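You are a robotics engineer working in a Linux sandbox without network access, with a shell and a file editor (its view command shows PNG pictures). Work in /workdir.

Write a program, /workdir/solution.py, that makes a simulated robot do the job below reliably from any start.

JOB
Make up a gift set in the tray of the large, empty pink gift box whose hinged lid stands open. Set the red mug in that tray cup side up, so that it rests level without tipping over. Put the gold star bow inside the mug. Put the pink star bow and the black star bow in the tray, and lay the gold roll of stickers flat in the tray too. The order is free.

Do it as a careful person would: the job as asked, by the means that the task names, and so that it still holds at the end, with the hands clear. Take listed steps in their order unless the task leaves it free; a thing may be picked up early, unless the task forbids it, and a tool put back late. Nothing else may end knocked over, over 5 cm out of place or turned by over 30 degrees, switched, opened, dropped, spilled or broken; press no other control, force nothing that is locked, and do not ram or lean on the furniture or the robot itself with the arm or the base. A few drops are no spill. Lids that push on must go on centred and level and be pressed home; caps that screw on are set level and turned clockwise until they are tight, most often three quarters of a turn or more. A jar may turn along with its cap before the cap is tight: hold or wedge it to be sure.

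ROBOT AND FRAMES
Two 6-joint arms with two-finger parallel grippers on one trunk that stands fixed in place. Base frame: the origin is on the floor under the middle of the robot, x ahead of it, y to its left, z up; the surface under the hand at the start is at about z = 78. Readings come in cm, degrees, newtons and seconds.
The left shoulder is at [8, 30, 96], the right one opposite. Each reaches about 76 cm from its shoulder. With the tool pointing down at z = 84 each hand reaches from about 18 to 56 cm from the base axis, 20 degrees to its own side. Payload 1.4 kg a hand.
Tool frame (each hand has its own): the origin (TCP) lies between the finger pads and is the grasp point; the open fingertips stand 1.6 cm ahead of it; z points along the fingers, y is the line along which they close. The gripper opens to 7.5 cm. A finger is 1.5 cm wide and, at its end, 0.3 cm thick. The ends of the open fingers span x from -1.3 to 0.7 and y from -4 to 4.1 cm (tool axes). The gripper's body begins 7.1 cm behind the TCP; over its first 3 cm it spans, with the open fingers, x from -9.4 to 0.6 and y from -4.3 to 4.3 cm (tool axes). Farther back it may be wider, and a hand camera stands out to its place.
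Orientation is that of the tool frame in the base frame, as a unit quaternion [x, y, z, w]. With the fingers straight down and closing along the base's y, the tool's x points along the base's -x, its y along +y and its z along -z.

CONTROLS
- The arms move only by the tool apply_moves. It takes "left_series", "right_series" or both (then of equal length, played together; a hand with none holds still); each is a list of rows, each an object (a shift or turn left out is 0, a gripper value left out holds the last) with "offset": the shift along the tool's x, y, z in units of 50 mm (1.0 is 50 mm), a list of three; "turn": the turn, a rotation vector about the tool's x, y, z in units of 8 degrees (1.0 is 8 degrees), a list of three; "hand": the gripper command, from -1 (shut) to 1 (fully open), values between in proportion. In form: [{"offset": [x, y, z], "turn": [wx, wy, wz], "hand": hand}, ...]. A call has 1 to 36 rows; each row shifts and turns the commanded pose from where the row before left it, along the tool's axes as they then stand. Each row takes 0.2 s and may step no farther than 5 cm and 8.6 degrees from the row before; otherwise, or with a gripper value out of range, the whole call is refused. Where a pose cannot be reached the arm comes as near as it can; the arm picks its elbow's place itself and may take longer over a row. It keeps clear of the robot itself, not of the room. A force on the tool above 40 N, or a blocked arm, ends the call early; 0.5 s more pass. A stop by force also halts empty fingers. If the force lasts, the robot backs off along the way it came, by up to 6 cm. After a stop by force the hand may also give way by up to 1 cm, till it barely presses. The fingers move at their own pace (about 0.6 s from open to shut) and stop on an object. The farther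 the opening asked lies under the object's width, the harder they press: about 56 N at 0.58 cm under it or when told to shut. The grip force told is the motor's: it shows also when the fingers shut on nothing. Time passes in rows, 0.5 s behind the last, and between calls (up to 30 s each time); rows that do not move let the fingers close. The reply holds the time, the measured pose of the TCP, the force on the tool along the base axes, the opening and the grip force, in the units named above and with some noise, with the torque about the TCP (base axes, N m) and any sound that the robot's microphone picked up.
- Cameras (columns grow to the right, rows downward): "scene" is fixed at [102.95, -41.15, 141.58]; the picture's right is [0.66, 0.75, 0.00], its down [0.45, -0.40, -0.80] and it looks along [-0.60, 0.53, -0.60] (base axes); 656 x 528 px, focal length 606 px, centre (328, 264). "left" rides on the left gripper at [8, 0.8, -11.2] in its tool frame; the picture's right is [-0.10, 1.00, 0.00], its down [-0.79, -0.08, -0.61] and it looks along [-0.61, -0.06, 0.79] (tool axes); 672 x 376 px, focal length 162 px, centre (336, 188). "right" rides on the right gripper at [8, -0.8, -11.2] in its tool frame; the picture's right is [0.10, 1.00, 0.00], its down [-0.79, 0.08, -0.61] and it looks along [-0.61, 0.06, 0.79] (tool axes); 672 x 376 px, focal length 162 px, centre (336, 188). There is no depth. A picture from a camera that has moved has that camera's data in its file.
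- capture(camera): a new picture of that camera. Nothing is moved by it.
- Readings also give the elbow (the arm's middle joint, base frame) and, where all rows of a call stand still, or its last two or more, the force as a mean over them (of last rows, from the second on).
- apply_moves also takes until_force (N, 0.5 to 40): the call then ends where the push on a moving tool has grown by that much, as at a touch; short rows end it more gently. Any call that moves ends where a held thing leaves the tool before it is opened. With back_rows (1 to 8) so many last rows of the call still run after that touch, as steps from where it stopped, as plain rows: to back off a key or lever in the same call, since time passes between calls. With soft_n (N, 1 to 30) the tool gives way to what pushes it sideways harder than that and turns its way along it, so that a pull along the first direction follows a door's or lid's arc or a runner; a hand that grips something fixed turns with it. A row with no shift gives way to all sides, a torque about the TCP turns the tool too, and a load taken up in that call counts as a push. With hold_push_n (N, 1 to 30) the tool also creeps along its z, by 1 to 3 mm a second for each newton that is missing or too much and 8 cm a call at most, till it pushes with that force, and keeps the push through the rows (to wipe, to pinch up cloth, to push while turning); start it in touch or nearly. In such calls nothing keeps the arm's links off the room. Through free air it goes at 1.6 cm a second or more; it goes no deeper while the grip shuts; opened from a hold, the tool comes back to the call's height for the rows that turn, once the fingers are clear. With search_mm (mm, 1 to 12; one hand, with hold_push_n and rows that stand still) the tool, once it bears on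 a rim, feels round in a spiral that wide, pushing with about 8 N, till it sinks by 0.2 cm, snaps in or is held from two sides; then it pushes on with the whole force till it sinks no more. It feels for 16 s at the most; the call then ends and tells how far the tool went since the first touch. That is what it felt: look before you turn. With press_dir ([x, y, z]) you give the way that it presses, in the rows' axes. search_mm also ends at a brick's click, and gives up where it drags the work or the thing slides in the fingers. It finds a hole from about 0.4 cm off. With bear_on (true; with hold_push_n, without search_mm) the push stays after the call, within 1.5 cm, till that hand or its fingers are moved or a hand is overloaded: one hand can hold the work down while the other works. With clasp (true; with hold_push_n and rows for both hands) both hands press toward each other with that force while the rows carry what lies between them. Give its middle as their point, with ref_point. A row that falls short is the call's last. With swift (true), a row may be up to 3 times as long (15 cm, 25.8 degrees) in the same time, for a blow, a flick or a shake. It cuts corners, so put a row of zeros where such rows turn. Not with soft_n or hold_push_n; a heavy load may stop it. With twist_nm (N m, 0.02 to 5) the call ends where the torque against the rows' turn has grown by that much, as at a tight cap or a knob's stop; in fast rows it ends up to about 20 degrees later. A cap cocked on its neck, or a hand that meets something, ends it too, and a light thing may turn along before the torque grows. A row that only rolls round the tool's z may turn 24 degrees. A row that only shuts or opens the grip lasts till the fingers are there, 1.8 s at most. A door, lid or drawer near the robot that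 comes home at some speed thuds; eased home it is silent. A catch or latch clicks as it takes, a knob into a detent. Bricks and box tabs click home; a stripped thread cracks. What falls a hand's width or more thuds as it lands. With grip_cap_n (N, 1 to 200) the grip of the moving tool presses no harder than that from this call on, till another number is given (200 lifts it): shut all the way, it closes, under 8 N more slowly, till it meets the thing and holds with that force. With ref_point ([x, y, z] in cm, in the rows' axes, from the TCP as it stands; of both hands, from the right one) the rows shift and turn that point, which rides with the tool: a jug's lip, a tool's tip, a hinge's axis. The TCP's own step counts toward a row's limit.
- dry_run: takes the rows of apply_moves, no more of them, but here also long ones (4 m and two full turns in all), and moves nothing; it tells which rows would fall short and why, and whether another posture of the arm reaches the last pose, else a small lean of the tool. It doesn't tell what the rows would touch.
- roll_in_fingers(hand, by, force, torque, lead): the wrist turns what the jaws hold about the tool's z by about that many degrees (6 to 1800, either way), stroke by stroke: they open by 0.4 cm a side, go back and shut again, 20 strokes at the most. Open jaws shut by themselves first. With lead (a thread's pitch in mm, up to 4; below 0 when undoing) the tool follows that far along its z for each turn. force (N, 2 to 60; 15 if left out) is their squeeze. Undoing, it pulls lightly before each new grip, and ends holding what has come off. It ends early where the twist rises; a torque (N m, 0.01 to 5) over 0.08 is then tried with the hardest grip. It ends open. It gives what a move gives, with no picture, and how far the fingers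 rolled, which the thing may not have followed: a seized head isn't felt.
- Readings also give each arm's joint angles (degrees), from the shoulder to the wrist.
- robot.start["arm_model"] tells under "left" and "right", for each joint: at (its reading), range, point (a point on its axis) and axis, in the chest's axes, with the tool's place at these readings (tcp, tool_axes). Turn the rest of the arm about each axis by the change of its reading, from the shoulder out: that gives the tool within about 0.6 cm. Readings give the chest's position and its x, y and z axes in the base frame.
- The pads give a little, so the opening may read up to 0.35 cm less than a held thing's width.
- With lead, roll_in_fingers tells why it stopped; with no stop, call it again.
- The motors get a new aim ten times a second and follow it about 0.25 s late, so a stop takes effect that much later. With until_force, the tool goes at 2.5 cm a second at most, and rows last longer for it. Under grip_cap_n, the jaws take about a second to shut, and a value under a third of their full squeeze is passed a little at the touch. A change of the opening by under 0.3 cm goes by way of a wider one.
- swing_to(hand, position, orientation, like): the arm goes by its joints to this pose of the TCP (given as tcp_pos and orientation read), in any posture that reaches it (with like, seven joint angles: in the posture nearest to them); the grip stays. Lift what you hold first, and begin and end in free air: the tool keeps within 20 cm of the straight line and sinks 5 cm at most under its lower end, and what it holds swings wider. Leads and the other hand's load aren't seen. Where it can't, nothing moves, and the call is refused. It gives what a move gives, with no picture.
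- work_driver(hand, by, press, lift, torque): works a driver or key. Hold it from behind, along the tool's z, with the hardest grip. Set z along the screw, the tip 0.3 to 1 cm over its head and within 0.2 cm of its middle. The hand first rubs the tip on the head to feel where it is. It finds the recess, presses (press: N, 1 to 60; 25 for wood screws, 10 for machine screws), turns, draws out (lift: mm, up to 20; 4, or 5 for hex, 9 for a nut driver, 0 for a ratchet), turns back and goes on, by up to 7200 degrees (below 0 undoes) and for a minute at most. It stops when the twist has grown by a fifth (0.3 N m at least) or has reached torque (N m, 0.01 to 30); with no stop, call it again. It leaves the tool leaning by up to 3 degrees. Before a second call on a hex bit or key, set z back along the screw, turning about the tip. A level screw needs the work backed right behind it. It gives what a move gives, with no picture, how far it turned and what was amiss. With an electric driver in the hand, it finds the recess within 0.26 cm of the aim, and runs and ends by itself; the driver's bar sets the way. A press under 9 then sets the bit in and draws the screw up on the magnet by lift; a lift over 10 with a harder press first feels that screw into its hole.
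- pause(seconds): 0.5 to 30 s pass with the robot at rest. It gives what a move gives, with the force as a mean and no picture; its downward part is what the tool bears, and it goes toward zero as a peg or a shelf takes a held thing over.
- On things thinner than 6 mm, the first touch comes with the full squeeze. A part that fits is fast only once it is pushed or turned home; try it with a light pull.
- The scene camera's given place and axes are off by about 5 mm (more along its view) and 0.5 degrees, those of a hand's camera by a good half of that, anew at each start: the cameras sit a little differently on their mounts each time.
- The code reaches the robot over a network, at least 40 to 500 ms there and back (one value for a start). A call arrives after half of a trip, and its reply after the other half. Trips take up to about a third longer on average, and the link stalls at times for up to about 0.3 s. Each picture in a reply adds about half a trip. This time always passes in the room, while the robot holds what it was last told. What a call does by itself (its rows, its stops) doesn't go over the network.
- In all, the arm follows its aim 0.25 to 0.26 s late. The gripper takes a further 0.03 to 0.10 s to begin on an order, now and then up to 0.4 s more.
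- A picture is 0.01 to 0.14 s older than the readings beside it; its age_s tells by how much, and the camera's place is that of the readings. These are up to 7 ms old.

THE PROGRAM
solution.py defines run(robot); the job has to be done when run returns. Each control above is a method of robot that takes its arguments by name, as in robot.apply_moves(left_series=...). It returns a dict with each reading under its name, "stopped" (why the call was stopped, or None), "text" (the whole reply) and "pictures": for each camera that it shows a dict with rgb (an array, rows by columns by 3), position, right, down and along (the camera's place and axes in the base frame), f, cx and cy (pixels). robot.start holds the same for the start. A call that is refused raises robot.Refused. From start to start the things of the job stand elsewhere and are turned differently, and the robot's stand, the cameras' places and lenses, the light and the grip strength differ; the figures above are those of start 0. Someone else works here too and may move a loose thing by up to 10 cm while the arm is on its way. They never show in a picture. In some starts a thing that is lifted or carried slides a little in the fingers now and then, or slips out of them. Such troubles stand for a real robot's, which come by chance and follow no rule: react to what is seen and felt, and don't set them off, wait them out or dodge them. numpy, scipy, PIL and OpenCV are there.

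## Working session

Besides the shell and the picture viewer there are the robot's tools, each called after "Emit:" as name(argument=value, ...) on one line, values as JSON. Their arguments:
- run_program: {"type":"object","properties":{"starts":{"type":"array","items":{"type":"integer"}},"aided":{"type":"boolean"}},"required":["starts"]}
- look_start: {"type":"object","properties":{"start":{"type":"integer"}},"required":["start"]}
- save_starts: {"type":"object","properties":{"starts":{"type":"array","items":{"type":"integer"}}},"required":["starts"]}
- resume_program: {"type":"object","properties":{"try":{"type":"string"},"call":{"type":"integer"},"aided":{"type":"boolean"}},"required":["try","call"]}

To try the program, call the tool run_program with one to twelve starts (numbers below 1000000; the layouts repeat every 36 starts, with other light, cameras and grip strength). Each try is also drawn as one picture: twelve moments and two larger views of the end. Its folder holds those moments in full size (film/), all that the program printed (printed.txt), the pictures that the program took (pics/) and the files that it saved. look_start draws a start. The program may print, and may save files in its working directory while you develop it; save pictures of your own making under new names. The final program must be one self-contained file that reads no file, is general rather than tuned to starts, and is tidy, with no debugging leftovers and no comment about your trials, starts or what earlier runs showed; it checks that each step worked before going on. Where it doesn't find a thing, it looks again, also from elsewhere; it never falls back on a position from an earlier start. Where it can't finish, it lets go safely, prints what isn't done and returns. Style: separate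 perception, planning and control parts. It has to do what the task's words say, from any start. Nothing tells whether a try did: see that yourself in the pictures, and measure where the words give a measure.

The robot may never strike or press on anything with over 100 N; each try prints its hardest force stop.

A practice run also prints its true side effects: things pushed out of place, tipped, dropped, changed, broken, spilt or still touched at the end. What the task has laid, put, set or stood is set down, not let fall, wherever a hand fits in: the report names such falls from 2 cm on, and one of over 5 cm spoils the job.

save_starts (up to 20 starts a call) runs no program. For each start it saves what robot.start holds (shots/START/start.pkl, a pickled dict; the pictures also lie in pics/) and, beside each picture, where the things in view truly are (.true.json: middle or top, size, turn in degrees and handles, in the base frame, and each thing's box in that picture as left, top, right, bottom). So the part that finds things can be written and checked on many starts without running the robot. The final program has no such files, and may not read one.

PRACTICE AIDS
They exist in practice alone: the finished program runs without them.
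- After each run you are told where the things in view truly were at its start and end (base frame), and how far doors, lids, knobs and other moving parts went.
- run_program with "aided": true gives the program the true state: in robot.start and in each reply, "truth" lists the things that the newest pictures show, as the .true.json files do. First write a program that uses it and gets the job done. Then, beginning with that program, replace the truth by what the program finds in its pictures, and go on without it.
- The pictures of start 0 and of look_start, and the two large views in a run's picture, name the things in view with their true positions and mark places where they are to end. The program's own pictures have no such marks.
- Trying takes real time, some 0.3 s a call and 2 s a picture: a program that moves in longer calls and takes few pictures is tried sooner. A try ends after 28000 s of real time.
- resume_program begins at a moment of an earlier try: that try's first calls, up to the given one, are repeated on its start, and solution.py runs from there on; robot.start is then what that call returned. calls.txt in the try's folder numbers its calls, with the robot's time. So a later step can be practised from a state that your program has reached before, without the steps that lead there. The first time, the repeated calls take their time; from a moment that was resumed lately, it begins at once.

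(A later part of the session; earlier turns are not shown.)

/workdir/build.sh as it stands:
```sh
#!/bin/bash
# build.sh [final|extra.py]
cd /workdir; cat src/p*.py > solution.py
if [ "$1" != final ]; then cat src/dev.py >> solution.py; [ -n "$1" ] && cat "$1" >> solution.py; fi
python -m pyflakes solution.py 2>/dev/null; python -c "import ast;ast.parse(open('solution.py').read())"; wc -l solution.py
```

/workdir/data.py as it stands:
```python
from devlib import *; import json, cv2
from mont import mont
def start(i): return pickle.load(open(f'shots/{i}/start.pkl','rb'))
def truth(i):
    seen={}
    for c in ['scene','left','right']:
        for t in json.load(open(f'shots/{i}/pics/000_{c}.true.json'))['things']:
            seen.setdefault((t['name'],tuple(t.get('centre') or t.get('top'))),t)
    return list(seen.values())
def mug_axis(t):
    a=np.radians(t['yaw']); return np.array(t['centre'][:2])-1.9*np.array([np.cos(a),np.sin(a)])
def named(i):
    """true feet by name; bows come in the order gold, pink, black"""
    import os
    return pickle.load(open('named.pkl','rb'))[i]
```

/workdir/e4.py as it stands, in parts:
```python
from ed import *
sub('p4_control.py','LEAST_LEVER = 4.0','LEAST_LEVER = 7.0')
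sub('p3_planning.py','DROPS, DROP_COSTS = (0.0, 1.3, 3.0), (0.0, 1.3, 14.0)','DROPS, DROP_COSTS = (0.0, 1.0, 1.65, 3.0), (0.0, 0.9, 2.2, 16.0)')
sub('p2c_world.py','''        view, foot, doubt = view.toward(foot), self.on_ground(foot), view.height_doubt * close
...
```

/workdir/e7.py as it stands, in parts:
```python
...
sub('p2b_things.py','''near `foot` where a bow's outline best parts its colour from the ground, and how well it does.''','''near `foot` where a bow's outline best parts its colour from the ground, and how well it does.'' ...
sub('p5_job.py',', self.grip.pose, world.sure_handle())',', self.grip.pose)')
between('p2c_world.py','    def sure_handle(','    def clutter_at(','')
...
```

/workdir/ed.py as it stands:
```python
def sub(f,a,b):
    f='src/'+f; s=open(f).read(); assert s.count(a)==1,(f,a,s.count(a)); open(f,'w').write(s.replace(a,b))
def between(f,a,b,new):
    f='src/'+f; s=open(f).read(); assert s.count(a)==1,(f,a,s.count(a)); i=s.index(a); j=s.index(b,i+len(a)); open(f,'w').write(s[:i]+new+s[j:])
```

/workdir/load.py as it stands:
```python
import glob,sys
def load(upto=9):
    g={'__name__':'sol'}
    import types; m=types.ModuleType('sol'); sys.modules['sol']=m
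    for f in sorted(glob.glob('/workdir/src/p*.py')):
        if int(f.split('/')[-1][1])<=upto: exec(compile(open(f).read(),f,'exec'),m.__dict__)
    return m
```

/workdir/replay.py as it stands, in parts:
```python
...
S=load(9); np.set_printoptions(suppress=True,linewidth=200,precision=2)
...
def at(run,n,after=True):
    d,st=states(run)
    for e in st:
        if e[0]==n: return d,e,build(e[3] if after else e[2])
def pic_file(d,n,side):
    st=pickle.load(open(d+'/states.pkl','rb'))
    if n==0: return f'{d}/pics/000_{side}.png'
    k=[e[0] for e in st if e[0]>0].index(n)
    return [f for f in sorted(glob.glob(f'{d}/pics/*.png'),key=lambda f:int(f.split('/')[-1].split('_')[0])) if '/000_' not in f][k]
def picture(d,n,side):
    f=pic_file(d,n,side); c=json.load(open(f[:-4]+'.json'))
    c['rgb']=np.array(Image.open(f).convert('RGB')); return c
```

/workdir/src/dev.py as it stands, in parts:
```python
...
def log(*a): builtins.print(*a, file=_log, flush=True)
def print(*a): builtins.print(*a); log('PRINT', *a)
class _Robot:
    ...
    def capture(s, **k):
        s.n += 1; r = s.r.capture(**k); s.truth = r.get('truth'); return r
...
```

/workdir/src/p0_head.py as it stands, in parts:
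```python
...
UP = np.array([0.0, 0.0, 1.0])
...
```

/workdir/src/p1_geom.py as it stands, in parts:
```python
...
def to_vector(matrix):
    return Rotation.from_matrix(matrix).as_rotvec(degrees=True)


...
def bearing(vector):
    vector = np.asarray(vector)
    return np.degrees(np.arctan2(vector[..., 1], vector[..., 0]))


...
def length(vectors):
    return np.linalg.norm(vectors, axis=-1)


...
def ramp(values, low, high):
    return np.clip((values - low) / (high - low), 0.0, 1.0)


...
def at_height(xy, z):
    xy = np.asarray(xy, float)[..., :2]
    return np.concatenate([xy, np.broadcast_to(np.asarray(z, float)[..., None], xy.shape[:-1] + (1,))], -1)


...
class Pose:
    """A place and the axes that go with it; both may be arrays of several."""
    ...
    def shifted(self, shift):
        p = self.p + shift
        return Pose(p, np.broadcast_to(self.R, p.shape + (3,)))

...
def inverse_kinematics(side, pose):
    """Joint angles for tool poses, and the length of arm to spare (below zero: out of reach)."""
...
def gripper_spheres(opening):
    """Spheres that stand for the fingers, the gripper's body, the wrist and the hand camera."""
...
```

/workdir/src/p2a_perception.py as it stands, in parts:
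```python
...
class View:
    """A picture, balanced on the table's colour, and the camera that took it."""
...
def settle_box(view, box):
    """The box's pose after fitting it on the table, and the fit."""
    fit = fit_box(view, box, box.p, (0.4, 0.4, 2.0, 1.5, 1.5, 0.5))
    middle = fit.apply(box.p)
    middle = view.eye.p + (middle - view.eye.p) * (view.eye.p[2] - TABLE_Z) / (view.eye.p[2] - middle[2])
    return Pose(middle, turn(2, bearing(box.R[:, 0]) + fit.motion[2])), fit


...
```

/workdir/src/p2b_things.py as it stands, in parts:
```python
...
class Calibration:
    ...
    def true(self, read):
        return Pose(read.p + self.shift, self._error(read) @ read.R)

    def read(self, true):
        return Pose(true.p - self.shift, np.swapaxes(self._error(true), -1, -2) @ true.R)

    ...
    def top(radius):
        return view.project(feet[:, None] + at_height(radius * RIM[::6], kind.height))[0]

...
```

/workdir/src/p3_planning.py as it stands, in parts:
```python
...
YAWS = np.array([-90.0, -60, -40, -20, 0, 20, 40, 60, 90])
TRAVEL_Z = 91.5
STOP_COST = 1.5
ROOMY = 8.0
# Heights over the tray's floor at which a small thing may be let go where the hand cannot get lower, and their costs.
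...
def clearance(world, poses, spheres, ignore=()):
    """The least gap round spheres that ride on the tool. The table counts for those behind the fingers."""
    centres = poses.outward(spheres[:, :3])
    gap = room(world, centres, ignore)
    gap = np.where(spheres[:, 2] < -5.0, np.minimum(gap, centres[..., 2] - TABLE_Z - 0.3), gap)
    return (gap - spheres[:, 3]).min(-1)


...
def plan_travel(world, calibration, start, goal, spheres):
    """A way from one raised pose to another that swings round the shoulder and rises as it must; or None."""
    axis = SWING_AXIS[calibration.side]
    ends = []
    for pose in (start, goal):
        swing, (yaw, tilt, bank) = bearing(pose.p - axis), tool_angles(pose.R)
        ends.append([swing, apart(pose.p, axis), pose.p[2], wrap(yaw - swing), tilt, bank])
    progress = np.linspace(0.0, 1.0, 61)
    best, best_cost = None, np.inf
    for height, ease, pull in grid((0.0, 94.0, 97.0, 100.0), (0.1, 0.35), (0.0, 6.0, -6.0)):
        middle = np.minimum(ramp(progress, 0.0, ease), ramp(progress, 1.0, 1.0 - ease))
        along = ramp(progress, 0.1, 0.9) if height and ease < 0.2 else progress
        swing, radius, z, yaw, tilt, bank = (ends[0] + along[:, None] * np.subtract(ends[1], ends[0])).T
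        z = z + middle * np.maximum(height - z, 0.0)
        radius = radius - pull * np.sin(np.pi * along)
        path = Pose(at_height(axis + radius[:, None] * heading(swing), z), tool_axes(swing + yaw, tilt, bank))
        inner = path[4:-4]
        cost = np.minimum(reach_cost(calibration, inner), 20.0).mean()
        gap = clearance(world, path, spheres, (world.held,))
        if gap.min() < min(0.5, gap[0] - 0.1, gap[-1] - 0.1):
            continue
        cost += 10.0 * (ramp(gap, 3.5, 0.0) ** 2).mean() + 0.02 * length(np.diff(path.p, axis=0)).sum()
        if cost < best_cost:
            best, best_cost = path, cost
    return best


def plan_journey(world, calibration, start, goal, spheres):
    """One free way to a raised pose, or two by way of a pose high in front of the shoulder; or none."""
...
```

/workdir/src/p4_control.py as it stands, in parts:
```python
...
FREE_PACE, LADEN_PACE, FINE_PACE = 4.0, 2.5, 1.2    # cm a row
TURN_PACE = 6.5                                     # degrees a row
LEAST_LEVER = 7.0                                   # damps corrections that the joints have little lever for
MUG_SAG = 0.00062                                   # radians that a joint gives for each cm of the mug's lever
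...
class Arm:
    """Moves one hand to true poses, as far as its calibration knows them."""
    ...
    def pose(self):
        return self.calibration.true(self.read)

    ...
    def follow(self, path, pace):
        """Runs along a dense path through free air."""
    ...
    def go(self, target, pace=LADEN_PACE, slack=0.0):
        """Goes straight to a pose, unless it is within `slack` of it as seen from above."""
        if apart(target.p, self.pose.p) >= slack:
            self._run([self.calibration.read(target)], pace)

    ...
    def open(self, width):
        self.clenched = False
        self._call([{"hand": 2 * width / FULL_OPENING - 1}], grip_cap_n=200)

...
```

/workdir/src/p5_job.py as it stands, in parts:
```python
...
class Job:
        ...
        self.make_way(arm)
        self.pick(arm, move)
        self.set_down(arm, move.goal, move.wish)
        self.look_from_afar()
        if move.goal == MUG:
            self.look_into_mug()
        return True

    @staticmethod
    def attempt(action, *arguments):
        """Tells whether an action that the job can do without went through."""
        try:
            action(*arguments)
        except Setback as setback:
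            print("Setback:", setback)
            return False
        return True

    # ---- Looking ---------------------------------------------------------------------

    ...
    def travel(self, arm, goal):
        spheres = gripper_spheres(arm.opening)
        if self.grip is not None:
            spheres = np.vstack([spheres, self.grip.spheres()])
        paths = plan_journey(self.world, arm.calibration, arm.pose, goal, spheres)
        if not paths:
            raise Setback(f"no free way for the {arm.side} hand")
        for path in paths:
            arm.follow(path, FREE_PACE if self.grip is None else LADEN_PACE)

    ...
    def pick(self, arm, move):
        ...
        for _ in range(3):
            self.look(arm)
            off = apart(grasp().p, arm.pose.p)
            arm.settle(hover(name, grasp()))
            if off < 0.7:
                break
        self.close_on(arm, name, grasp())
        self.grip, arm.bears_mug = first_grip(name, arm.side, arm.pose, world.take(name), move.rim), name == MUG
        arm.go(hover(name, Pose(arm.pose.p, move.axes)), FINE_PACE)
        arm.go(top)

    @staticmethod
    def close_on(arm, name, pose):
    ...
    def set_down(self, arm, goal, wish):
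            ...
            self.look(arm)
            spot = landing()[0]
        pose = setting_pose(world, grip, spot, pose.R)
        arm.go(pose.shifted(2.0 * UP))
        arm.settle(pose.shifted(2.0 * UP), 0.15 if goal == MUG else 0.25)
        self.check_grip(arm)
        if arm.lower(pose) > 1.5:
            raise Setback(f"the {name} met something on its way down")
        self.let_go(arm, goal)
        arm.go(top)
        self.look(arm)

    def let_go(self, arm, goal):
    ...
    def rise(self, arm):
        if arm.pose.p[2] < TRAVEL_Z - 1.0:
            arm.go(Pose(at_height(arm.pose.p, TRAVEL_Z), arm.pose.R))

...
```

```bash
cd /workdir && ls *.py | tr '\n' ' '; echo; python - <<'E'
import re,glob
import numpy as np
rows=[]
for f in sorted(glob.glob('runs/0[12]*/log.txt')):
    if f[5:8] not in ('016','017','018','019','020','028','029'): continue
    last=''
    for l in open(f):
        if l.startswith(('PICK','SET')): last=l[:22]
        m=re.match(r'\s+\[(\d+)\] t\S+ (\w) rows (\d+) at \[(.*?)\] \[(.*?)\] lag \[(.*?)\] \[(.*?)\] F \[(.*?)\]',l)
        if m:
            p,a,lag,j,F=(np.array(m[k].split(),float) for k in (4,5,6,7,8))
            if lag[2]>2.1 or np.abs(lag[:2]).max()>1.6: print(f[5:-8],m[1],last.strip(),m[3],p,a,lag,F)
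E
```

```text
a_mug.py bowset.py calset.py crop.py ctl.py data.py devlib.py e1.py e2.py e3.py e4.py e5.py e6.py e7.py ed.py jumps.py load.py mont.py mugs.py ov.py pnp0.py replay.py solution.py t_a.py t_beam.py t_bows.py t_box.py t_cal.py t_cal2.py t_cal3.py t_crop.py t_dims.py t_err.py t_fb.py t_feat.py t_flip.py t_geo.py t_held.py t_lag.py t_learn.py t_like.py t_map.py t_maps.py t_model.py t_mount.py t_mug.py t_mug2.py t_named.py t_plan.py t_size.py t_size2.py t_size3.py t_size4.py t_size5.py t_slide.py t_start.py t_start2.py t_trav.py t_wb.py t_x.py x1.py x_nocal.py x_slip.py 
016_start17 188 SET tray [71.73 -3.1 1 [71.56 -6.76 87.99] [ 4. 66. -2.] [0.08 0.03 2.14] [-2. -1.  1.]
016_start17 189 SET tray [71.73 -3.1 1 [71.69 -6.68 88.06] [ 3. 66. -1.] [0.36 0.11 2.49] [4. 2. 0.]
016_start17 190 SET tray [71.73 -3.1 1 [71.78 -6.61 88.08] [ 2. 68.  0.] [0.7  0.28 2.86] [8. 4. 0.]
016_start19 157 SET tray [ 54.78 -47.4 1 [ 55.79 -43.82  87.4 ] [-20.  32.   1.] [0.61 0.47 2.47] [ 8. -2.  4.]
016_start21 170 SET table None 8 [55.03 33.53 94.3 ] [-4. 73.  1.] [ 1.82 -0.17  2.38] [-5.  0.  0.]
016_start3 170 SET tray [73.22 -3.46 1 [72.43  0.63 98.41] [-12.  72.   5.] [-1.65  1.17  1.82] [-5.  3. -3.]
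016_start3 171 SET tray [73.22 -3.46 1 [72.63  0.48 97.68] [-12.  73.   5.] [-1.96  1.34  1.42] [ 6. -2. -1.]
016_start3 177 SET tray [73.22 -3.46 1 [73.09  0.18 89.4 ] [-11.  73.   4.] [0.17 0.13 2.27] [-0.  1.  0.]
016_start3 178 SET tray [73.22 -3.46 1 [73.24  0.16 89.36] [-10.  74.   3.] [0.43 0.03 2.69] [ 9. -5. -2.]
016_start9 162 SET table [48. 21. 78. 1 [46.48 17.57 86.35] [-12.  41.  -1.] [ 0.26 -0.2   2.12] [-2.  1.  7.]
017_start14 171 SET table [39.  6. 78. 1 [41.09  9.03 87.67] [-38.  71.   2.] [ 1.18 -0.71  2.32] [-0.  0.  5.]
017_start16 183 SET tray [69.29  3.17 1 [69.32  6.63 88.13] [-5. 61.  2.] [0.4  0.03 2.69] [ 3. -1.  1.]
017_start21 156 SET table [36.  9. 78. 1 [39.63 10.34 86.8 ] [-75.  47.   1.] [ 0.97 -0.3   2.23] [2. 2. 7.]
017_start21 193 SET tray [68.96 -3.28 1 [68.43 -6.98 87.77] [ 6. 65. -2.] [ 0.26 -0.05  2.11] [ 4.  3. -3.]
017_start21 194 SET tray [68.96 -3.28 1 [68.4  -6.79 87.7 ] [ 6. 65. -2.] [0.38 0.13 2.26] [-8. -4. -0.]
017_start21 195 SET tray [68.96 -3.28 1 [68.48 -6.93 87.77] [ 6. 65. -3.] [0.59 0.15 2.48] [4. 2. 0.]
017_start21 196 SET tray [68.96 -3.28 1 [68.51 -6.92 87.76] [ 6. 66. -2.] [0.81 0.22 2.68] [ 5.  3. -0.]
017_start30 202 SET tray [72.65 -2.48 3 [69.7  -0.21 92.22] [40. 66.  2.] [-0.04 -0.09  2.29] [ 0.  0. -0.]
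018_start41 110 PICK black star bow ri 1 [36.9  22.54 79.8 ] [59. 36.  0.] [-0.07  0.41  2.11] [-2. -4.  7.]
018_start41 111 PICK black star bow ri 1 [37.14 22.97 79.82] [59. 37.  0.] [0.17 0.84 2.13] [-5. -9.  5.]
018_start41 112 PICK black star bow ri 1 [37.18 22.94 79.81] [59. 37.  0.] [0.21 0.81 2.12] [-3. -6.  4.]
018_start42 201 SET tray [ 68.62 -19.9 6 [ 65.1  -27.86  97.24] [-13.  42.  -2.] [-1.99 -0.18  0.53] [-4.  0. -3.]
018_start42 204 SET tray [ 68.62 -19.9 1 [ 65.03 -27.84  96.92] [-13.  42.  -2.] [-2.06 -0.16  0.21] [-2.  1. -4.]
018_start42 210 SET tray [ 68.62 -19.9 1 [ 67.54 -27.63  88.23] [-14.  45.  -1.] [0.14 0.07 2.35] [2. 1. 0.]
018_start42 211 SET tray [ 68.62 -19.9 1 [ 67.7  -27.66  88.11] [-15.  46.   0.] [0.56 0.04 2.57] [-1.  0.  2.]
018_start47 176 SET tray [62.17 -3.87 1 [60.14 -6.88 87.58] [-30.  55.  -1.] [ 0.15 -0.23  2.3 ] [ 1. -2.  1.]
018_start47 177 SET tray [62.17 -3.87 1 [60.12 -7.08 87.56] [-31.  56.  -1.] [ 0.36 -0.51  2.54] [-0.  0.  1.]
018_start49 219 SET tray [66.59  0.92 1 [64.8  -2.3  87.52] [-25.  55.  -1.] [ 0.02 -0.38  2.26] [ 3. -2. -1.]
018_start49 220 SET tray [66.59  0.92 1 [64.82 -2.32 87.49] [-25.  55.  -1.] [ 0.19 -0.46  2.43] [ 2. -1.  1.]
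018_start49 221 SET tray [66.59  0.92 1 [64.81 -2.3  87.48] [-25.  56.  -1.] [ 0.34 -0.5   2.6 ] [ 3. -1.  2.]
018_start54 149 SET tray [ 73.52 -24.3 1 [ 73.31 -24.28  80.86] [ 4. 52.  0.] [1.12 0.25 2.41] [-7. -0.  4.]
018_start58 157 SET tray [64.71 -0.68 1 [62.53 -3.82 87.71] [-27.  57.  -1.] [0.12 0.02 2.25] [ 7. -4. -1.]
018_start58 158 SET tray [64.71 -0.68 1 [62.65 -3.91 87.64] [-27.  57.  -1.] [ 0.32 -0.18  2.51] [ 2. -0.  0.]
018_start58 159 SET tray [64.71 -0.68 1 [62.71 -3.81 87.69] [-26.  57.  -1.] [ 0.52 -0.24  2.83] [ 7. -4.  2.]
019_start59 64 SET tray [ 70.18 -12.1 1 [ 70.45 -12.28  81.91] [37. 53. -2.] [1.22 0.19 2.9 ] [10.  1.  3.]
019_start59 201 SET tray [63.86  0.28 1 [63.94  3.91 87.5 ] [-9. 55.  1.] [ 0.13 -0.15  2.19] [ 1. -0. -0.]
019_start59 202 SET tray [63.86  0.28 1 [63.96  3.92 87.5 ] [-9. 55.  1.] [ 0.24 -0.2   2.36] [ 0. -2. -0.]
019_start59 203 SET tray [63.86  0.28 1 [64.07  3.86 87.5 ] [-8. 56.  1.] [ 0.44 -0.32  2.53] [ 4. -2.  1.]
019_start60 175 SET tray [66.7   2.26 1 [ 6.397e+01 -5.000e-02  8.770e+01] [-42.  55.  -2.] [ 0.15 -0.13  2.2 ] [-1.  1. -0.]
019_start60 176 SET tray [66.7   2.26 1 [ 6.404e+01 -6.000e-02  8.765e+01] [-43.  56.  -1.] [ 0.43 -0.22  2.52] [-3.  1. -0.]
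019_start61 207 SET tray [61.67 -4. 1 [59.48 -6.97 87.65] [-30.  55.  -1.] [ 0.02 -0.34  2.13] [ 3. -3. -0.]
019_start61 208 SET tray [61.67 -4. 1 [59.6  -7.02 87.6 ] [-30.  55.  -1.] [ 0.27 -0.45  2.37] [ 2. -2.  0.]
019_start61 209 SET tray [61.67 -4. 1 [59.58 -7.02 87.6 ] [-31.  56.  -1.] [ 0.45 -0.54  2.61] [ 2. -2.  1.]
019_start62 225 SET tray [66.3   3.48 1 [63.49  1.17 87.46] [-41.  60.  -2.] [ 0.16 -0.14  2.25] [ 1. -1.  0.]
019_start62 226 SET tray [66.3   3.48 1 [63.54  1.14 87.42] [-42.  60.  -2.] [ 0.34 -0.16  2.39] [-7.  3. -1.]
019_start62 227 SET tray [66.3   3.48 1 [63.6   1.09 87.47] [-42.  61.  -1.] [ 0.55 -0.27  2.59] [ 6. -1.  1.]
019_start63 161 SET tray [65.95  1.73 1 [64.12 -1.65 87.49] [-24.  55.  -1.] [ 0.35 -0.37  2.11] [-7.  4. -1.]
020_start65 160 SET tray [61.75 -0.43 1 [59.3  -2.87 87.41] [-47.  60.  -1.] [ 0.4  -0.49  2.92] [ 0. -1.  2.]
020_start67 161 SET tray [55.36 -8.92 1 [56.02 -5.24 87.07] [-19.  45.   1.] [0.31 0.24 2.16] [ 2. -0.  0.]
020_start67 162 SET tray [55.36 -8.92 1 [56.18 -5.38 87.05] [-19.  45.   1.] [0.54 0.1  2.32] [-2.  3. -1.]
020_start67 163 SET tray [55.36 -8.92 1 [56.13 -5.35 87.03] [-19.  46.   1.] [0.66 0.03 2.46] [-5.  4.  0.]
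020_start68 203 SET tray [61.46 -3.2 1 [61.5  -6.86 87.21] [ 7. 46. -1.] [ 0.27 -0.02  2.29] [-3. -1. -0.]
020_start68 204 SET tray [61.46 -3.2 1 [61.52 -6.74 87.17] [ 7. 46. -1.] [0.44 0.09 2.57] [6. 2. 5.]
020_start69 190 SET tray [64.6 -2.3 78 1 [62.67 -5.41 87.77] [-28.  55.  -1.] [ 0.15 -0.19  2.53] [ 1. -1. -0.]
020_start69 191 SET tray [64.6 -2.3 78 1 [62.85 -5.62 87.84] [-28.  56.  -0.] [ 0.5  -0.46  3.04] [ 2. -2. -0.]
020_start71 159 SET tray [61.21 -2.89 1 [59.33 -5.99 87.65] [-30.  55.  -1.] [ 0.28 -0.49  2.41] [ 3. -3. -1.]
020_start71 160 SET tray [61.21 -2.89 1 [59.26 -5.98 87.64] [-30.  56.  -1.] [ 0.49 -0.58  2.74] [ 2. -2. -0.]
020_start75 208 SET table [57.  9. 78. 1 [56.38  5.23 87.67] [-3. 65. -0.] [ 0.67 -0.47  2.32] [-1.  0.  2.]
020_start75 241 SET tray [72.54 -5.82 1 [70.99 -2.43 88.06] [19. 61.  1.] [0.13 0.35 2.53] [2. 2. 0.]
020_start75 242 SET tray [72.54 -5.82 1 [71.18 -2.41 88.01] [19. 62.  1.] [0.48 0.45 3.01] [-5. -2.  0.]
020_start81 124 PICK gold roll of stic 1 [ 50.66 -32.01  82.6 ] [-47.  47.   4.] [1.8  0.01 2.18] [0. 1. 5.]
020_start81 238 SET tray [ 72.52 -20.5 1 [ 72.33 -20.57  81.5 ] [ 9. 52. -0.] [0.8  0.31 2.13] [3. 2. 4.]
020_start81 308 SET table [48. 21. 78. 1 [48.46 17.14 87.18] [ 9. 48. -2.] [ 1.13 -0.37  2.61] [ 1. -1.  4.]
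020_start87 158 SET tray [ 69.67 -53.5 1 [ 67.1  -56.1   87.53] [-39.  62.  -1.] [ 0.32 -0.08  2.18] [ 7. -2. -1.]
020_start87 159 SET tray [ 69.67 -53.5 1 [ 67.2  -56.11  87.53] [-39.  62.  -1.] [ 0.58 -0.15  2.39] [12. -4. -1.]
020_start87 160 SET tray [ 69.67 -53.5 1 [ 67.1  -56.11  87.49] [-39.  63.  -1.] [ 0.7  -0.21  2.56] [ 7. -2. -0.]
028_start146 161 SET tray [66.02  2.26 1 [63.27 -1.41 88.63] [-44.  55.  -2.] [-0.27 -0.26  2.12] [ 8. -4. -1.]
028_start146 162 SET tray [66.02  2.26 1 [63.27 -1.47 87.76] [-44.  56.  -1.] [-0.08 -0.31  2.18] [-14.   6.  -2.]
028_start147 126 PICK black star bow ri 1 [36.57 20.05 79.73] [58. 35.  0.] [0.31 0.25 2.13] [3. 2. 7.]
028_start147 127 PICK black star bow ri 1 [36.59 20.34 79.73] [58. 36.  1.] [0.33 0.54 2.13] [-2. -5.  6.]
028_start147 128 PICK black star bow ri 1 [36.59 20.34 79.72] [58. 36.  0.] [0.33 0.54 2.12] [-3. -4.  6.]
028_start147 208 SET tray [71.71 -4.65 1 [71.44 -8.29 87.96] [ 3. 61. -2.] [0.13 0.1  2.51] [-2. -1.  1.]
028_start147 209 SET tray [71.71 -4.65 1 [71.58 -8.19 87.97] [ 3. 61. -1.] [0.42 0.19 3.02] [4. 1. 1.]
028_start188 134 SET tray [ 67.78 -15.4 1 [ 64.13 -12.38  88.22] [33. 45.  1.] [-0.17  0.09  2.16] [ 0. -1. -0.]
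028_start188 135 SET tray [ 67.78 -15.4 1 [ 64.28 -12.37  88.16] [33. 45.  1.] [0.1  0.17 2.43] [4. 1. 0.]
028_start81 197 SET table None 1 [58.72 -6.25 88.  ] [28. 44. -0.] [0.49 0.11 2.15] [3. 0. 0.]
028_start81 198 SET table None 1 [58.83 -6.15 87.95] [28. 45. -1.] [0.83 0.35 2.24] [4. 2. 0.]
028_start81 231 SET tray [ 69.7  -13.2 1 [ 69.26 -16.86  87.72] [-4. 56. -1.] [0.19 0.   2.36] [4. 2. 0.]
028_start81 232 SET tray [ 69.7  -13.2 1 [ 69.25 -16.76  87.68] [-4. 56. -1.] [0.47 0.09 2.7 ] [8. 1. 2.]
029_start142 95 SET tray [ 72.53 -29.5 4 [ 71.15 -29.77  86.11] [-1. 54.  1.] [-0.47 -0.17  3.13] [-21.  -0.   9.]
029_start70 156 SET tray [62.44 -7.2 1 [59.33 -9.13 87.58] [-51.  61.  -2.] [ 0.05 -0.45  2.24] [ 2. -1. -1.]
029_start70 157 SET tray [62.44 -7.2 1 [59.36 -9.11 87.58] [-51.  61.  -2.] [ 0.2  -0.55  2.42] [ 3. -2. -0.]
029_start70 158 SET tray [62.44 -7.2 1 [59.37 -9.1  87.55] [-52.  61.  -1.] [ 0.35 -0.64  2.57] [ 5. -3.  1.]
```

```bash
cd /workdir && ls runs/029_start142 runs/029_start142/film; sed -n 107,113p runs/029_start142/calls.txt | cut -c1-300; cat t_plan.py | head -40
```

```text
runs/029_start142:
calls.txt
film
film.png
log.txt
pics
printed.txt
solution.py
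states.pkl

runs/029_start142/film:
00_0s.png
01_18s.png
02_42s.png
03_67s.png
04_87s.png
05_112s.png
06_136s.png
07_161s.png
08_189s.png
09_222s.png
10_264s.png
11_280s.png
107 151.4 s capture
108 152.2 s capture
109 156.8 s apply_moves
110 161.4 s apply_moves
111 162.3 s swing_to
112 162.4 s capture
113 164.3 s apply_moves
from data import *; from load import load
import sys
S=load(3); np.set_printoptions(suppress=True,linewidth=200)
def world_of(i):
    s=start(i); N=named(i); W=S.World(); v=S.View(s['pictures']['scene'])
    for side in S.SIDES: v.block_arm(side,S.Pose(*pose_of(s,side)),7.5)
    W.box=S.find_box(v); W.observe(v,False)
    err={n[:6]:(S.apart(W.things[n].p,N[n]).round(1) if n in W.things else None) for n in S.KINDS}
    hb=S.wrap(W.handle_bearings()-N['handle']); 
    W.box=S.Pose(S.at_height(N['box'][0],78),S.turn(2,N['box'][1]))
    W.things={n:S.Pose(N[n],np.eye(3)) for n in S.KINDS}; W.handle=10.0*(np.abs(S.wrap(S.bearing(S.RIM)-N['handle']))<6)
    return W,err,hb
if __name__=='__main__':
  for i in map(int,sys.argv[1:]):
    W,err,hb=world_of(i); C=[S.Calibration(s) for s in S.SIDES]; t0=time.time()
    print(i,{k:None if v is None else float(v) for k,v in err.items()},len(hb),hb.min().round(),hb.max().round())
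    made={n:0 for n in S.KINDS}
    for step in range(12):
        if not W.undone(): break
        m=S.plan_move(W,C)
        if m is None: print('   STUCK',W.undone()); break
        c=C[S.SIDES.index(m.side)]; th=W.things[m.name]; g=S.grasp_pose(m.name,th.p,m.axes,m.rim)
        grip=S.Grip(m.name,m.side,g.inverse()@th,m.rim); W.expect_miss(m.name,m.axes); W.take(m.name)
        L=S.plan_landing(W,c,grip,g,m.goal,m.wish); made[m.name]+=m.goal==S.TABLE
        if L is None: print('   NO LANDING',m); break
        spot,p=L; sph=np.vstack([S.gripper_spheres(5),grip.spheres()])
        path=S.plan_travel(W,c,S.above(W,m.side,m.name,g,th.p),S.above(W,m.side,m.name,p,spot),sph)
        rel=lambda P: (S.wrap(S.tool_angles(P.R)[:2]-[S.bearing(P.p-S.SWING_AXIS[m.side]),0])).round().astype(int)
        print(f"   {m.name[:9]:9s} {m.side:5s} {th.p[:2].round()} {rel(g)} -> {m.goal[:5]:5s} {spot.round(1)} {rel(p)} cost {m.cost:.1f} path",None if path is None else (path.p[:,2].max().round(1),S.clearance(W,path,sph).min().round(1)))
        W.put(m.name,p@grip.pose,m.goal)
    print('   t',round(time.time()-t0,1))
```

```bash
cd /workdir && python - <<'E'
from replay import *
d,e,(W,A,g)=at('029_start142',108); a=A['right']
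d,e,(W2,A2,g2)=at('029_start142',112); goal=A2['right'].pose
p=S.plan_travel(W,a.calibration,a.pose,goal,S.gripper_spheres(7.5))
open('x_trav.py','w').write(f'''
def run(robot):
    global _log
    _log=open('log.txt','w')
    st=dict(robot.start); st['pictures']={{'right':robot.capture(camera='right')['pictures']['right']}}
    r=_Robot(robot); r.start=st
    arm=Arm(r,'right'); arm.adrift=True
    arm.calibration.twist=np.array({a.calibration.twist.tolist()}); arm.calibration.shift=np.array({a.calibration.shift.tolist()})
    path=Pose(np.array({p.p.tolist()}),np.array({p.R.tolist()}))
    arm.follow(path[:22],FREE_PACE); log('want',path.p[21]); robot.capture(camera='scene'); robot.capture(camera='right')
    arm.follow(path[22:],FREE_PACE)
''')
E
./build.sh x_trav.py
```

```text
2155 solution.py
```

Emit:
resume_program(try="029_start142", call=109, aided=true)

```text
start 142: the program ran to its end; ended at 164 s after 8 calls; force stops 0; side effects: none; picture: runs/030_start142/film.png
truly, at the start (base frame, cm): mug middle [65.9, 8.3, 82.7], turned 75.0 degrees; pink large magnetic gift box tray top [67.0, -19.0, 78.2], turned -92.0 degrees; star bow middle [39.2, 26.3, 78.9], turned -105.0 degrees; star bow middle [29.1, 11.9, 78.9], turned -103.0 degrees; star bow middle [29.0, 20.8, 78.9], turned -172.0 degrees; seal sticker roll middle [34.3, -27.4, 79.5], turned -105.0 degrees; cord offcut middle [36.9, -37.0, 78.2]; black rag middle [37.4, -13.0, 78.2]; ribbon spool middle [58.0, 49.0, 79.4], turned -164.0 degrees; large magnetic gift box middle [67.0, -19.0, 81.5], turned -92.0 degrees; sliding gift box middle [56.0, 65.0, 80.2], turned -180.0 degrees; gold magnetic gift box ribbon tab middle [75.8, 15.0, 79.3], turned to 0.0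 degrees (shut -150.0, open 150.0); pink sliding gift box ribbon tab middle [78.4, 39.0, 80.3], turned to -0.0 degrees (shut -150.0, open 150.0); gold magnetic gift box lid middle [80.8, 15.0, 82.9], turned to -0.0 degrees (shut 0.0, open 125.0); pink magnetic gift box ribbon tab middle [68.3, 63.0, 79.6], turned to 0.0 degrees (shut -150.0, open 150.0)
truly, at the end (base frame, cm): mug middle [65.9, 8.3, 82.7], turned 75.0 degrees; pink large magnetic gift box tray top [66.5, -18.7, 78.2], turned -92.0 degrees; star bow middle [66.0, 6.3, 79.6], turned -119.0 degrees; star bow middle [71.7, -28.1, 79.2], turned -161.0 degrees; star bow middle [29.0, 20.8, 78.9], turned -172.0 degrees; seal sticker roll middle [62.5, -19.0, 79.8], turned -78.0 degrees; sliding gift box middle [56.0, 65.0, 80.2], turned -180.0 degrees; ribbon spool middle [58.0, 49.0, 79.4], turned -164.0 degrees; black rag middle [37.4, -13.0, 78.2]; smoothing block middle [56.0, 82.0, 79.1], turned -100.0 degrees; pink magnetic gift box ribbon tab middle [68.3, 63.0, 79.6], turned to 0.0 degrees (shut -150.0, open 150.0)
truly, parts that move: gold magnetic gift box ribbon tab turns from -150 (shut) to 150 (open) degrees: 0 at the start, 0 to 0 on the way, 0 at the end; pink sliding gift box ribbon tab turns from -150 (shut) to 150 (open) degrees: -0 at the start, -0 to -0 on the way, -0 at the end; gold magnetic gift box lid turns from 0 (shut) to 125 (open) degrees: -0 at the start, -0 to -0 on the way, -0 at the end; pink magnetic gift box ribbon tab turns from -150 (shut) to 150 (open) degrees: 0 at the start, 0 to 0 on the way, 0 at the end; pink large magnetic gift box lid turns from 0 (shut) to 125 (open) degrees: 125 at the start, 125 to 125 on the way, 125 at the end; pink sliding gift box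 drawer slides from 0 (shut) to 100 (open) mm: -0 at the start, -0 to -0 on the way, -0 at the end
```

```bash
cd /workdir && cat runs/030_start142/log.txt; ls runs/030_start142/film runs/030_start142/pics | tail -22 | tr '\n' ' '; tail -9 runs/030_start142/calls.txt
```

```text
  [2] t159.3 r rows 7 at [58.14 -9.09 90.18] [22. 48.  0.] lag [ 0.58 -0.72 -0.39] [-0.6  0.3  0.8 -1.8 -0.8  0.4] F [ 8.  2. -1.] w 7.51 g 0.0 
  [3] ANCHOR moved [-0.88  0.21 -0.65] None
want [57.55 -8.37 90.58]
  [4] t163.3 r rows 11 at [29.39 18.29 92.17] [64. 36.  1.] lag [ 0.33 -0.02  0.34] [-0.3 -0.1 -0.6  0.3 -0.   0.2] F [ -6. -12.  -2.] w 7.52 g 0.0 
runs/030_start142/film: 00_0s.png 01_14s.png 02_32s.png 03_44s.png 04_66s.png 05_77s.png 06_93s.png 07_106s.png 08_117s.png 09_135s.png 10_159s.png 11_164s.png  runs/030_start142/pics: 133_right.json 133_right.png 138_scene.json 138_scene.png 139_right.json 139_right.png 109 156.0 s apply_moves
110 156.1 s capture
111 157.1 s swing_to
112 159.3 s apply_moves
113 160.1 s swing_to
114 160.2 s capture
115 160.4 s capture
116 163.3 s apply_moves
117 164.2 s swing_to
```

View /workdir/runs/030_start142/film.png

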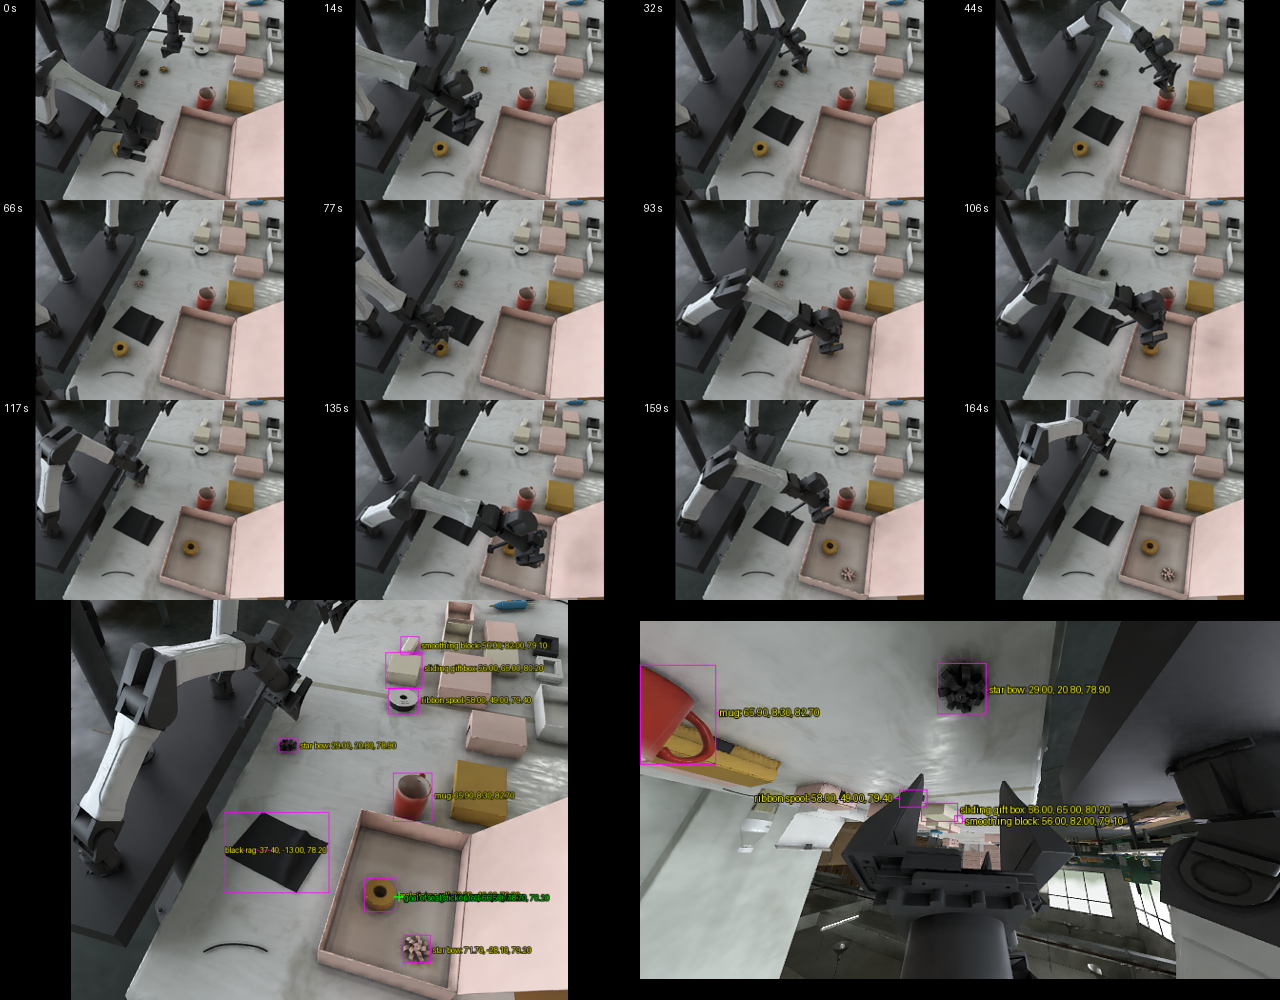

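```bash
cd /workdir && ls runs/030_start142/pics | tr '\n' ' '; python - <<'E'
from replay import *
d,e,(W,A,g)=at('029_start142',108); a=A['right']
def pic(f):
    c=json.load(open(f[:-4]+'.json')); c['rgb']=np.array(Image.open(f).convert('RGB')); return c
for p in (picture(d,42-1,'scene') if 0 else picture(d,0,'scene'),picture(d,108,'scene'),pic('runs/030_start142/pics/138_scene.png')):
    b,f=S.settle_box(S.View(p),W.box); print(b.p,S.bearing(b.R[:,0]).round(1),f.share)
print(S.inverse_kinematics('right',a.read))
d,e,(W2,A2,g2)=at('029_start142',112); goal=A2['right'].pose
p=S.plan_travel(W,a.calibration,a.pose,goal,S.gripper_spheres(7.5))
j,s=S.inverse_kinematics('right',a.calibration.read(p)); print(np.column_stack([j,s])[:22:3])
Image.open(pic_file(d,108,'scene')).crop((230,200,530,480)).resize((900,840),Image.LANCZOS).save('v/a.png')
E
```

```text
133_right.json 133_right.png 138_scene.json 138_scene.png 139_right.json 139_right.png [ 66.91 -20.15  78.  ] -1.8 0.9415584415584416
[ 67.02 -20.13  78.  ] -1.7 0.7954545454545454
[ 66.42 -19.82  78.  ] -1.5 0.8575949367088608
(array([ 2.29, 67.02, 34.09, 32.35, -2.86, -1.8 ]), np.float64(0.8091623375244055))
[[ 2.2  67.1  33.91 32.49 -2.6  -2.13  0.79]
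 [ 5.42 61.36 44.35 28.69 -2.59 -2.16  1.83]
 [ 8.64 57.02 51.88 26.38 -2.57 -2.18  2.83]
 [11.85 53.42 57.9  24.86 -2.55 -2.19  3.78]
 [15.05 50.34 62.84 23.89 -2.52 -2.2   4.66]
 [18.25 47.7  66.92 23.34 -2.49 -2.2   5.45]
 [21.43 45.45 70.23 23.17 -2.45 -2.2   6.13]
 [24.61 43.57 72.84 23.32 -2.4  -2.18  6.7 ]]
```

View /workdir/v/a.png

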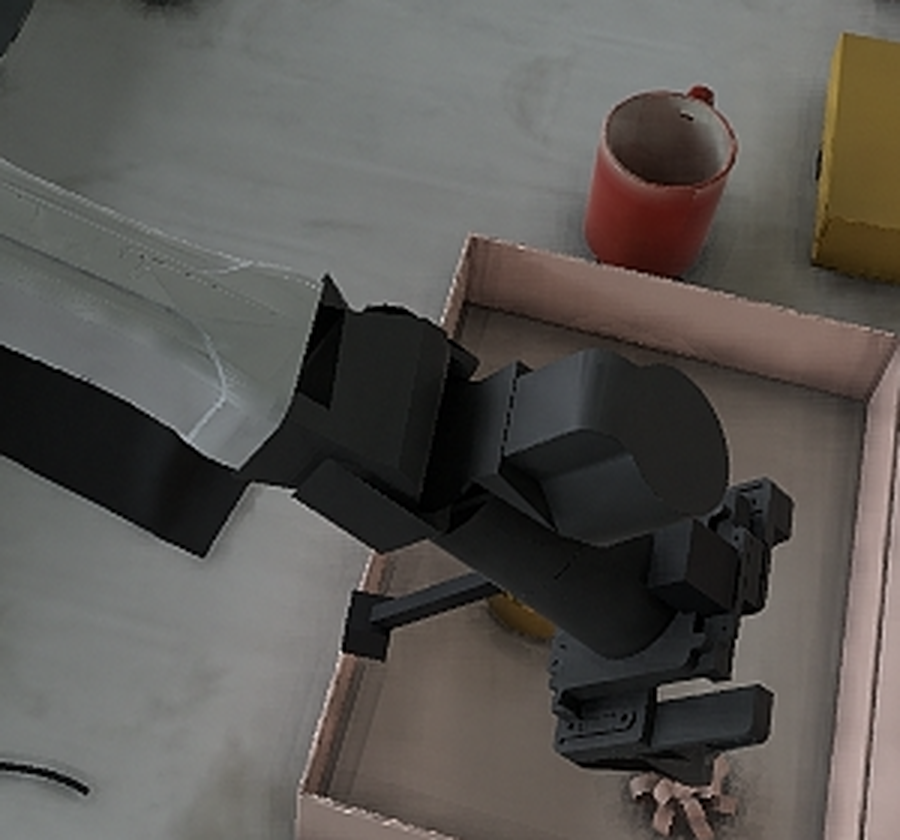

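```bash
cd /workdir && python - <<'E'
from ed import sub
sub('p3_planning.py','''TRAVEL_Z = 91.5
''','''TRAVEL_Z = 91.5
TRAIL = 2.5   # by which the hand may hang under its aim while it rises or draws back
''')
sub('p3_planning.py','''        cost += 10.0 * (ramp(gap, 3.5, 0.0) ** 2).mean() + 0.02 * length(np.diff(path.p, axis=0)).sum()
''','''        tight = ramp(np.minimum(gap, clearance(world, path.shifted(-TRAIL * UP), spheres, (world.held,))), 3.0, 0.0) ** 2
        cost += 10.0 * tight.mean() + 3.0 * tight.max() + 0.02 * length(np.diff(path.p, axis=0)).sum()
''')
sub('p4_control.py','''TURN_PACE = 6.5                                     # degrees a row
''','''TURN_PACE, BEND_PACE = 6.5, 5.0                     # degrees a row, of the tool and of the elbow
''')
sub('p4_control.py','''    @staticmethod
    def _steps(first, last, pace):
        return max(length(last.p - first.p) / pace, length(to_vector(first.R.T @ last.R)) / TURN_PACE)
''','''    def _steps(self, first, last, pace):
        bend = inverse_kinematics(self.side, last)[0][2] - inverse_kinematics(self.side, first)[0][2]
        return max(length(last.p - first.p) / pace, length(to_vector(first.R.T @ last.R)) / TURN_PACE,
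                   abs(bend) / BEND_PACE)
''')
sub('p5_job.py','''plan_journey(self.world, arm.calibration, arm.pose, goal, spheres)''','''plan_journey(self.world, arm.calibration, arm.calibration.true(arm.aim), goal, spheres)''')
sub('p5_job.py','''FINE_PACE)
        arm.go(top)

    @staticmethod''','''FINE_PACE)
        arm.go(top.shifted(TRAIL * UP))

    @staticmethod''')
sub('p5_job.py','''        self.let_go(arm, goal)
        arm.go(top)
''','''        self.let_go(arm, goal)
        arm.go(top.shifted(TRAIL * UP))
''')
sub('p5_job.py','''        if arm.pose.p[2] < TRAVEL_Z - 1.0:
            arm.go(Pose(at_height(arm.pose.p, TRAVEL_Z), arm.pose.R))''','''        if arm.pose.p[2] < TRAVEL_Z:
            arm.go(Pose(at_height(arm.pose.p, TRAVEL_Z + TRAIL), arm.pose.R))''')
E
sed -i 's/S.above(W,m.side,m.name,g,th.p),S.above/S.above(W,m.side,m.name,g,th.p).shifted(2.5*S.UP),S.above/' t_plan.py
python t_trav.py | sed -n '1~3p'; python t_plan.py 3 9 21 34 | cut -c1-150 | sed 's/np.float64//g'
```

```text
0 [ 71.41 -29.67  89.9 ] [-0. 53.  1.] 3.0 2.3 88.5
9 [ 65.99 -19.51  93.11] [ 9. 51.  1.] 3.0 3.0 91.7
18 [ 59.71 -10.93  96.07] [19. 48.  1.] 3.0 3.0 94.6
27 [53.27 -3.6  97.  ] [29. 45.  1.] 3.0 3.0 95.5
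36 [46.97  2.95 97.  ] [38. 43.  1.] 3.0 3.0 95.5
45 [40.67  9.1  95.39] [48. 40.  1.] 3.0 3.0 93.9
54 [33.96 14.87 93.17] [58. 37.  0.] 3.0 3.0 91.6
3 {'red mu': 0.5, 'gold r': 0.3, 'gold s': 0.6, 'black ': 1.1, 'pink s': 0.5} 3 -2.0 8.0
   gold star left  [49. 20.] [-20  45] -> red m [75.9 14.  87.5] [ 0 65] cost 2.8 path ((97.0), (2.4))
   gold roll right [ 43. -22.] [-41  45] -> tray  [ 72.9 -25.3  78.3] [-20  50] cost 4.3 path ((94.0), (3.0))
   pink star right [49.  7.] [ 0 40] -> tray  [ 74.1 -11.8  79.3] [ 0 55] cost 5.9 path ((94.0), (3.0))
   black sta right [37. 20.] [20 35] -> tray  [ 71.  -17.4  80. ] [ 0 45] cost 6.9 path ((97.0), (3.0))
   red mug   left  [76. 14.] [17 65] -> table [39.  9. 78.] [-45  65] cost 11.2 path ((94.0), (3.0))
   red mug   right [39.  9.] [24 60] -> tray  [69.8 -5.8 78.3] [-17  60] cost 5.0 path ((100.0), (2.6))
   t 11.2
9 {'red mu': 0.8, 'gold r': 0.7, 'gold s': 1.6, 'black ': 2.0, 'pink s': 1.4} 30 -178.0 177.0
   gold star left  [48. 27.] [-20  35] -> red m [66.3 11.8 87.5] [ 0 45] cost 1.0 path ((97.0), (2.7))
   gold roll right [ 49. -32.] [ 0 45] -> tray  [ 73.3 -22.4  79.3] [ 0 50] cost 3.2 path ((97.0), (3.0))
   pink star right [47.  1.] [-20  35] -> tray  [ 70.9 -30.2  79.3] [ 0 40] cost 3.6 path ((97.0), (3.0))
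   black sta right [36. 21.] [-20  40] -> tray  [ 73.6 -36.   79.3] [-20  55] cost 6.2 path ((94.0), (3.0))
   red mug   left  [66. 12.] [-17  45] -> table [39.  9. 78.] [ 5 45] cost 5.0 path ((94.0), (3.0))
   red mug   right [39.  9.] [-4 55] -> tray  [ 71.4 -13.   78.3] [17 55] cost 2.6 path ((100.0), (3.0))
   t 13.8
21 {'red mu': 1.0, 'gold r': 1.2, 'gold s': 0.9, 'black ': 0.9, 'pink s': 0.9} 3 -2.0 8.0
   gold star left  [49. 39.] [-20  35] -> red m [67.4 20.6 87.5] [ 0 45] cost 1.0 path ((97.0), (2.7))
   gold roll right [ 45. -23.] [ 0 45] -> tray  [ 72.9 -25.3  78.3] [-20  50] cost 3.9 path ((94.0), (3.0))
   pink star right [54. 11.] [-20  45] -> tray  [ 74.1 -11.8  79.3] [ 0 55] cost 5.5 path ((94.0), (3.0))
   black sta right [35. 12.] [-20  35] -> tray  [ 71.  -17.4  80. ] [ 0 45] cost 6.7 path ((100.0), (3.0))
   red mug   left  [67. 21.] [17 45] -> table [42. 15. 78.] [-45  45] cost 7.8 path ((94.0), (3.0))
   red mug   right [42. 15.] [24 60] -> tray  [69.8 -5.8 78.3] [-17  60] cost 5.2 path ((100.0), (2.6))
   t 13.8
34 {'red mu': 0.4, 'gold r': 0.3, 'gold s': 0.9, 'black ': 0.7, 'pink s': 0.7} 3 -5.0 5.0
   gold star left  [39. 26.] [ 0 35] -> red m [65.4  6.5 87.5] [ 0 45] cost 1.1 path ((100.0), (2.7))
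   gold roll right [ 34. -27.] [20 35] -> tray  [ 63.6 -10.3  78.3] [ 0 35] cost 0.6 path ((94.0), (3.0))
   pink star right [29. 12.] [ 0 25] -> tray  [ 62.5 -19.6  78.3] [ 0 30] cost 0.7 path ((94.0), (3.0))
   black sta right [29. 21.] [ 0 25] -> tray  [ 60.8 -28.1  78.3] [ 0 25] cost 0.8 path ((94.0), (3.0))
   red mug   right [65.  6.] [-17  60] -> tray  [ 72.8 -24.2  78.3] [ 3 60] cost 3.0 path ((100.0), (3.0))
   t 25.4
```

```bash
cd /workdir && ./build.sh
```

```text
2147 solution.py
```

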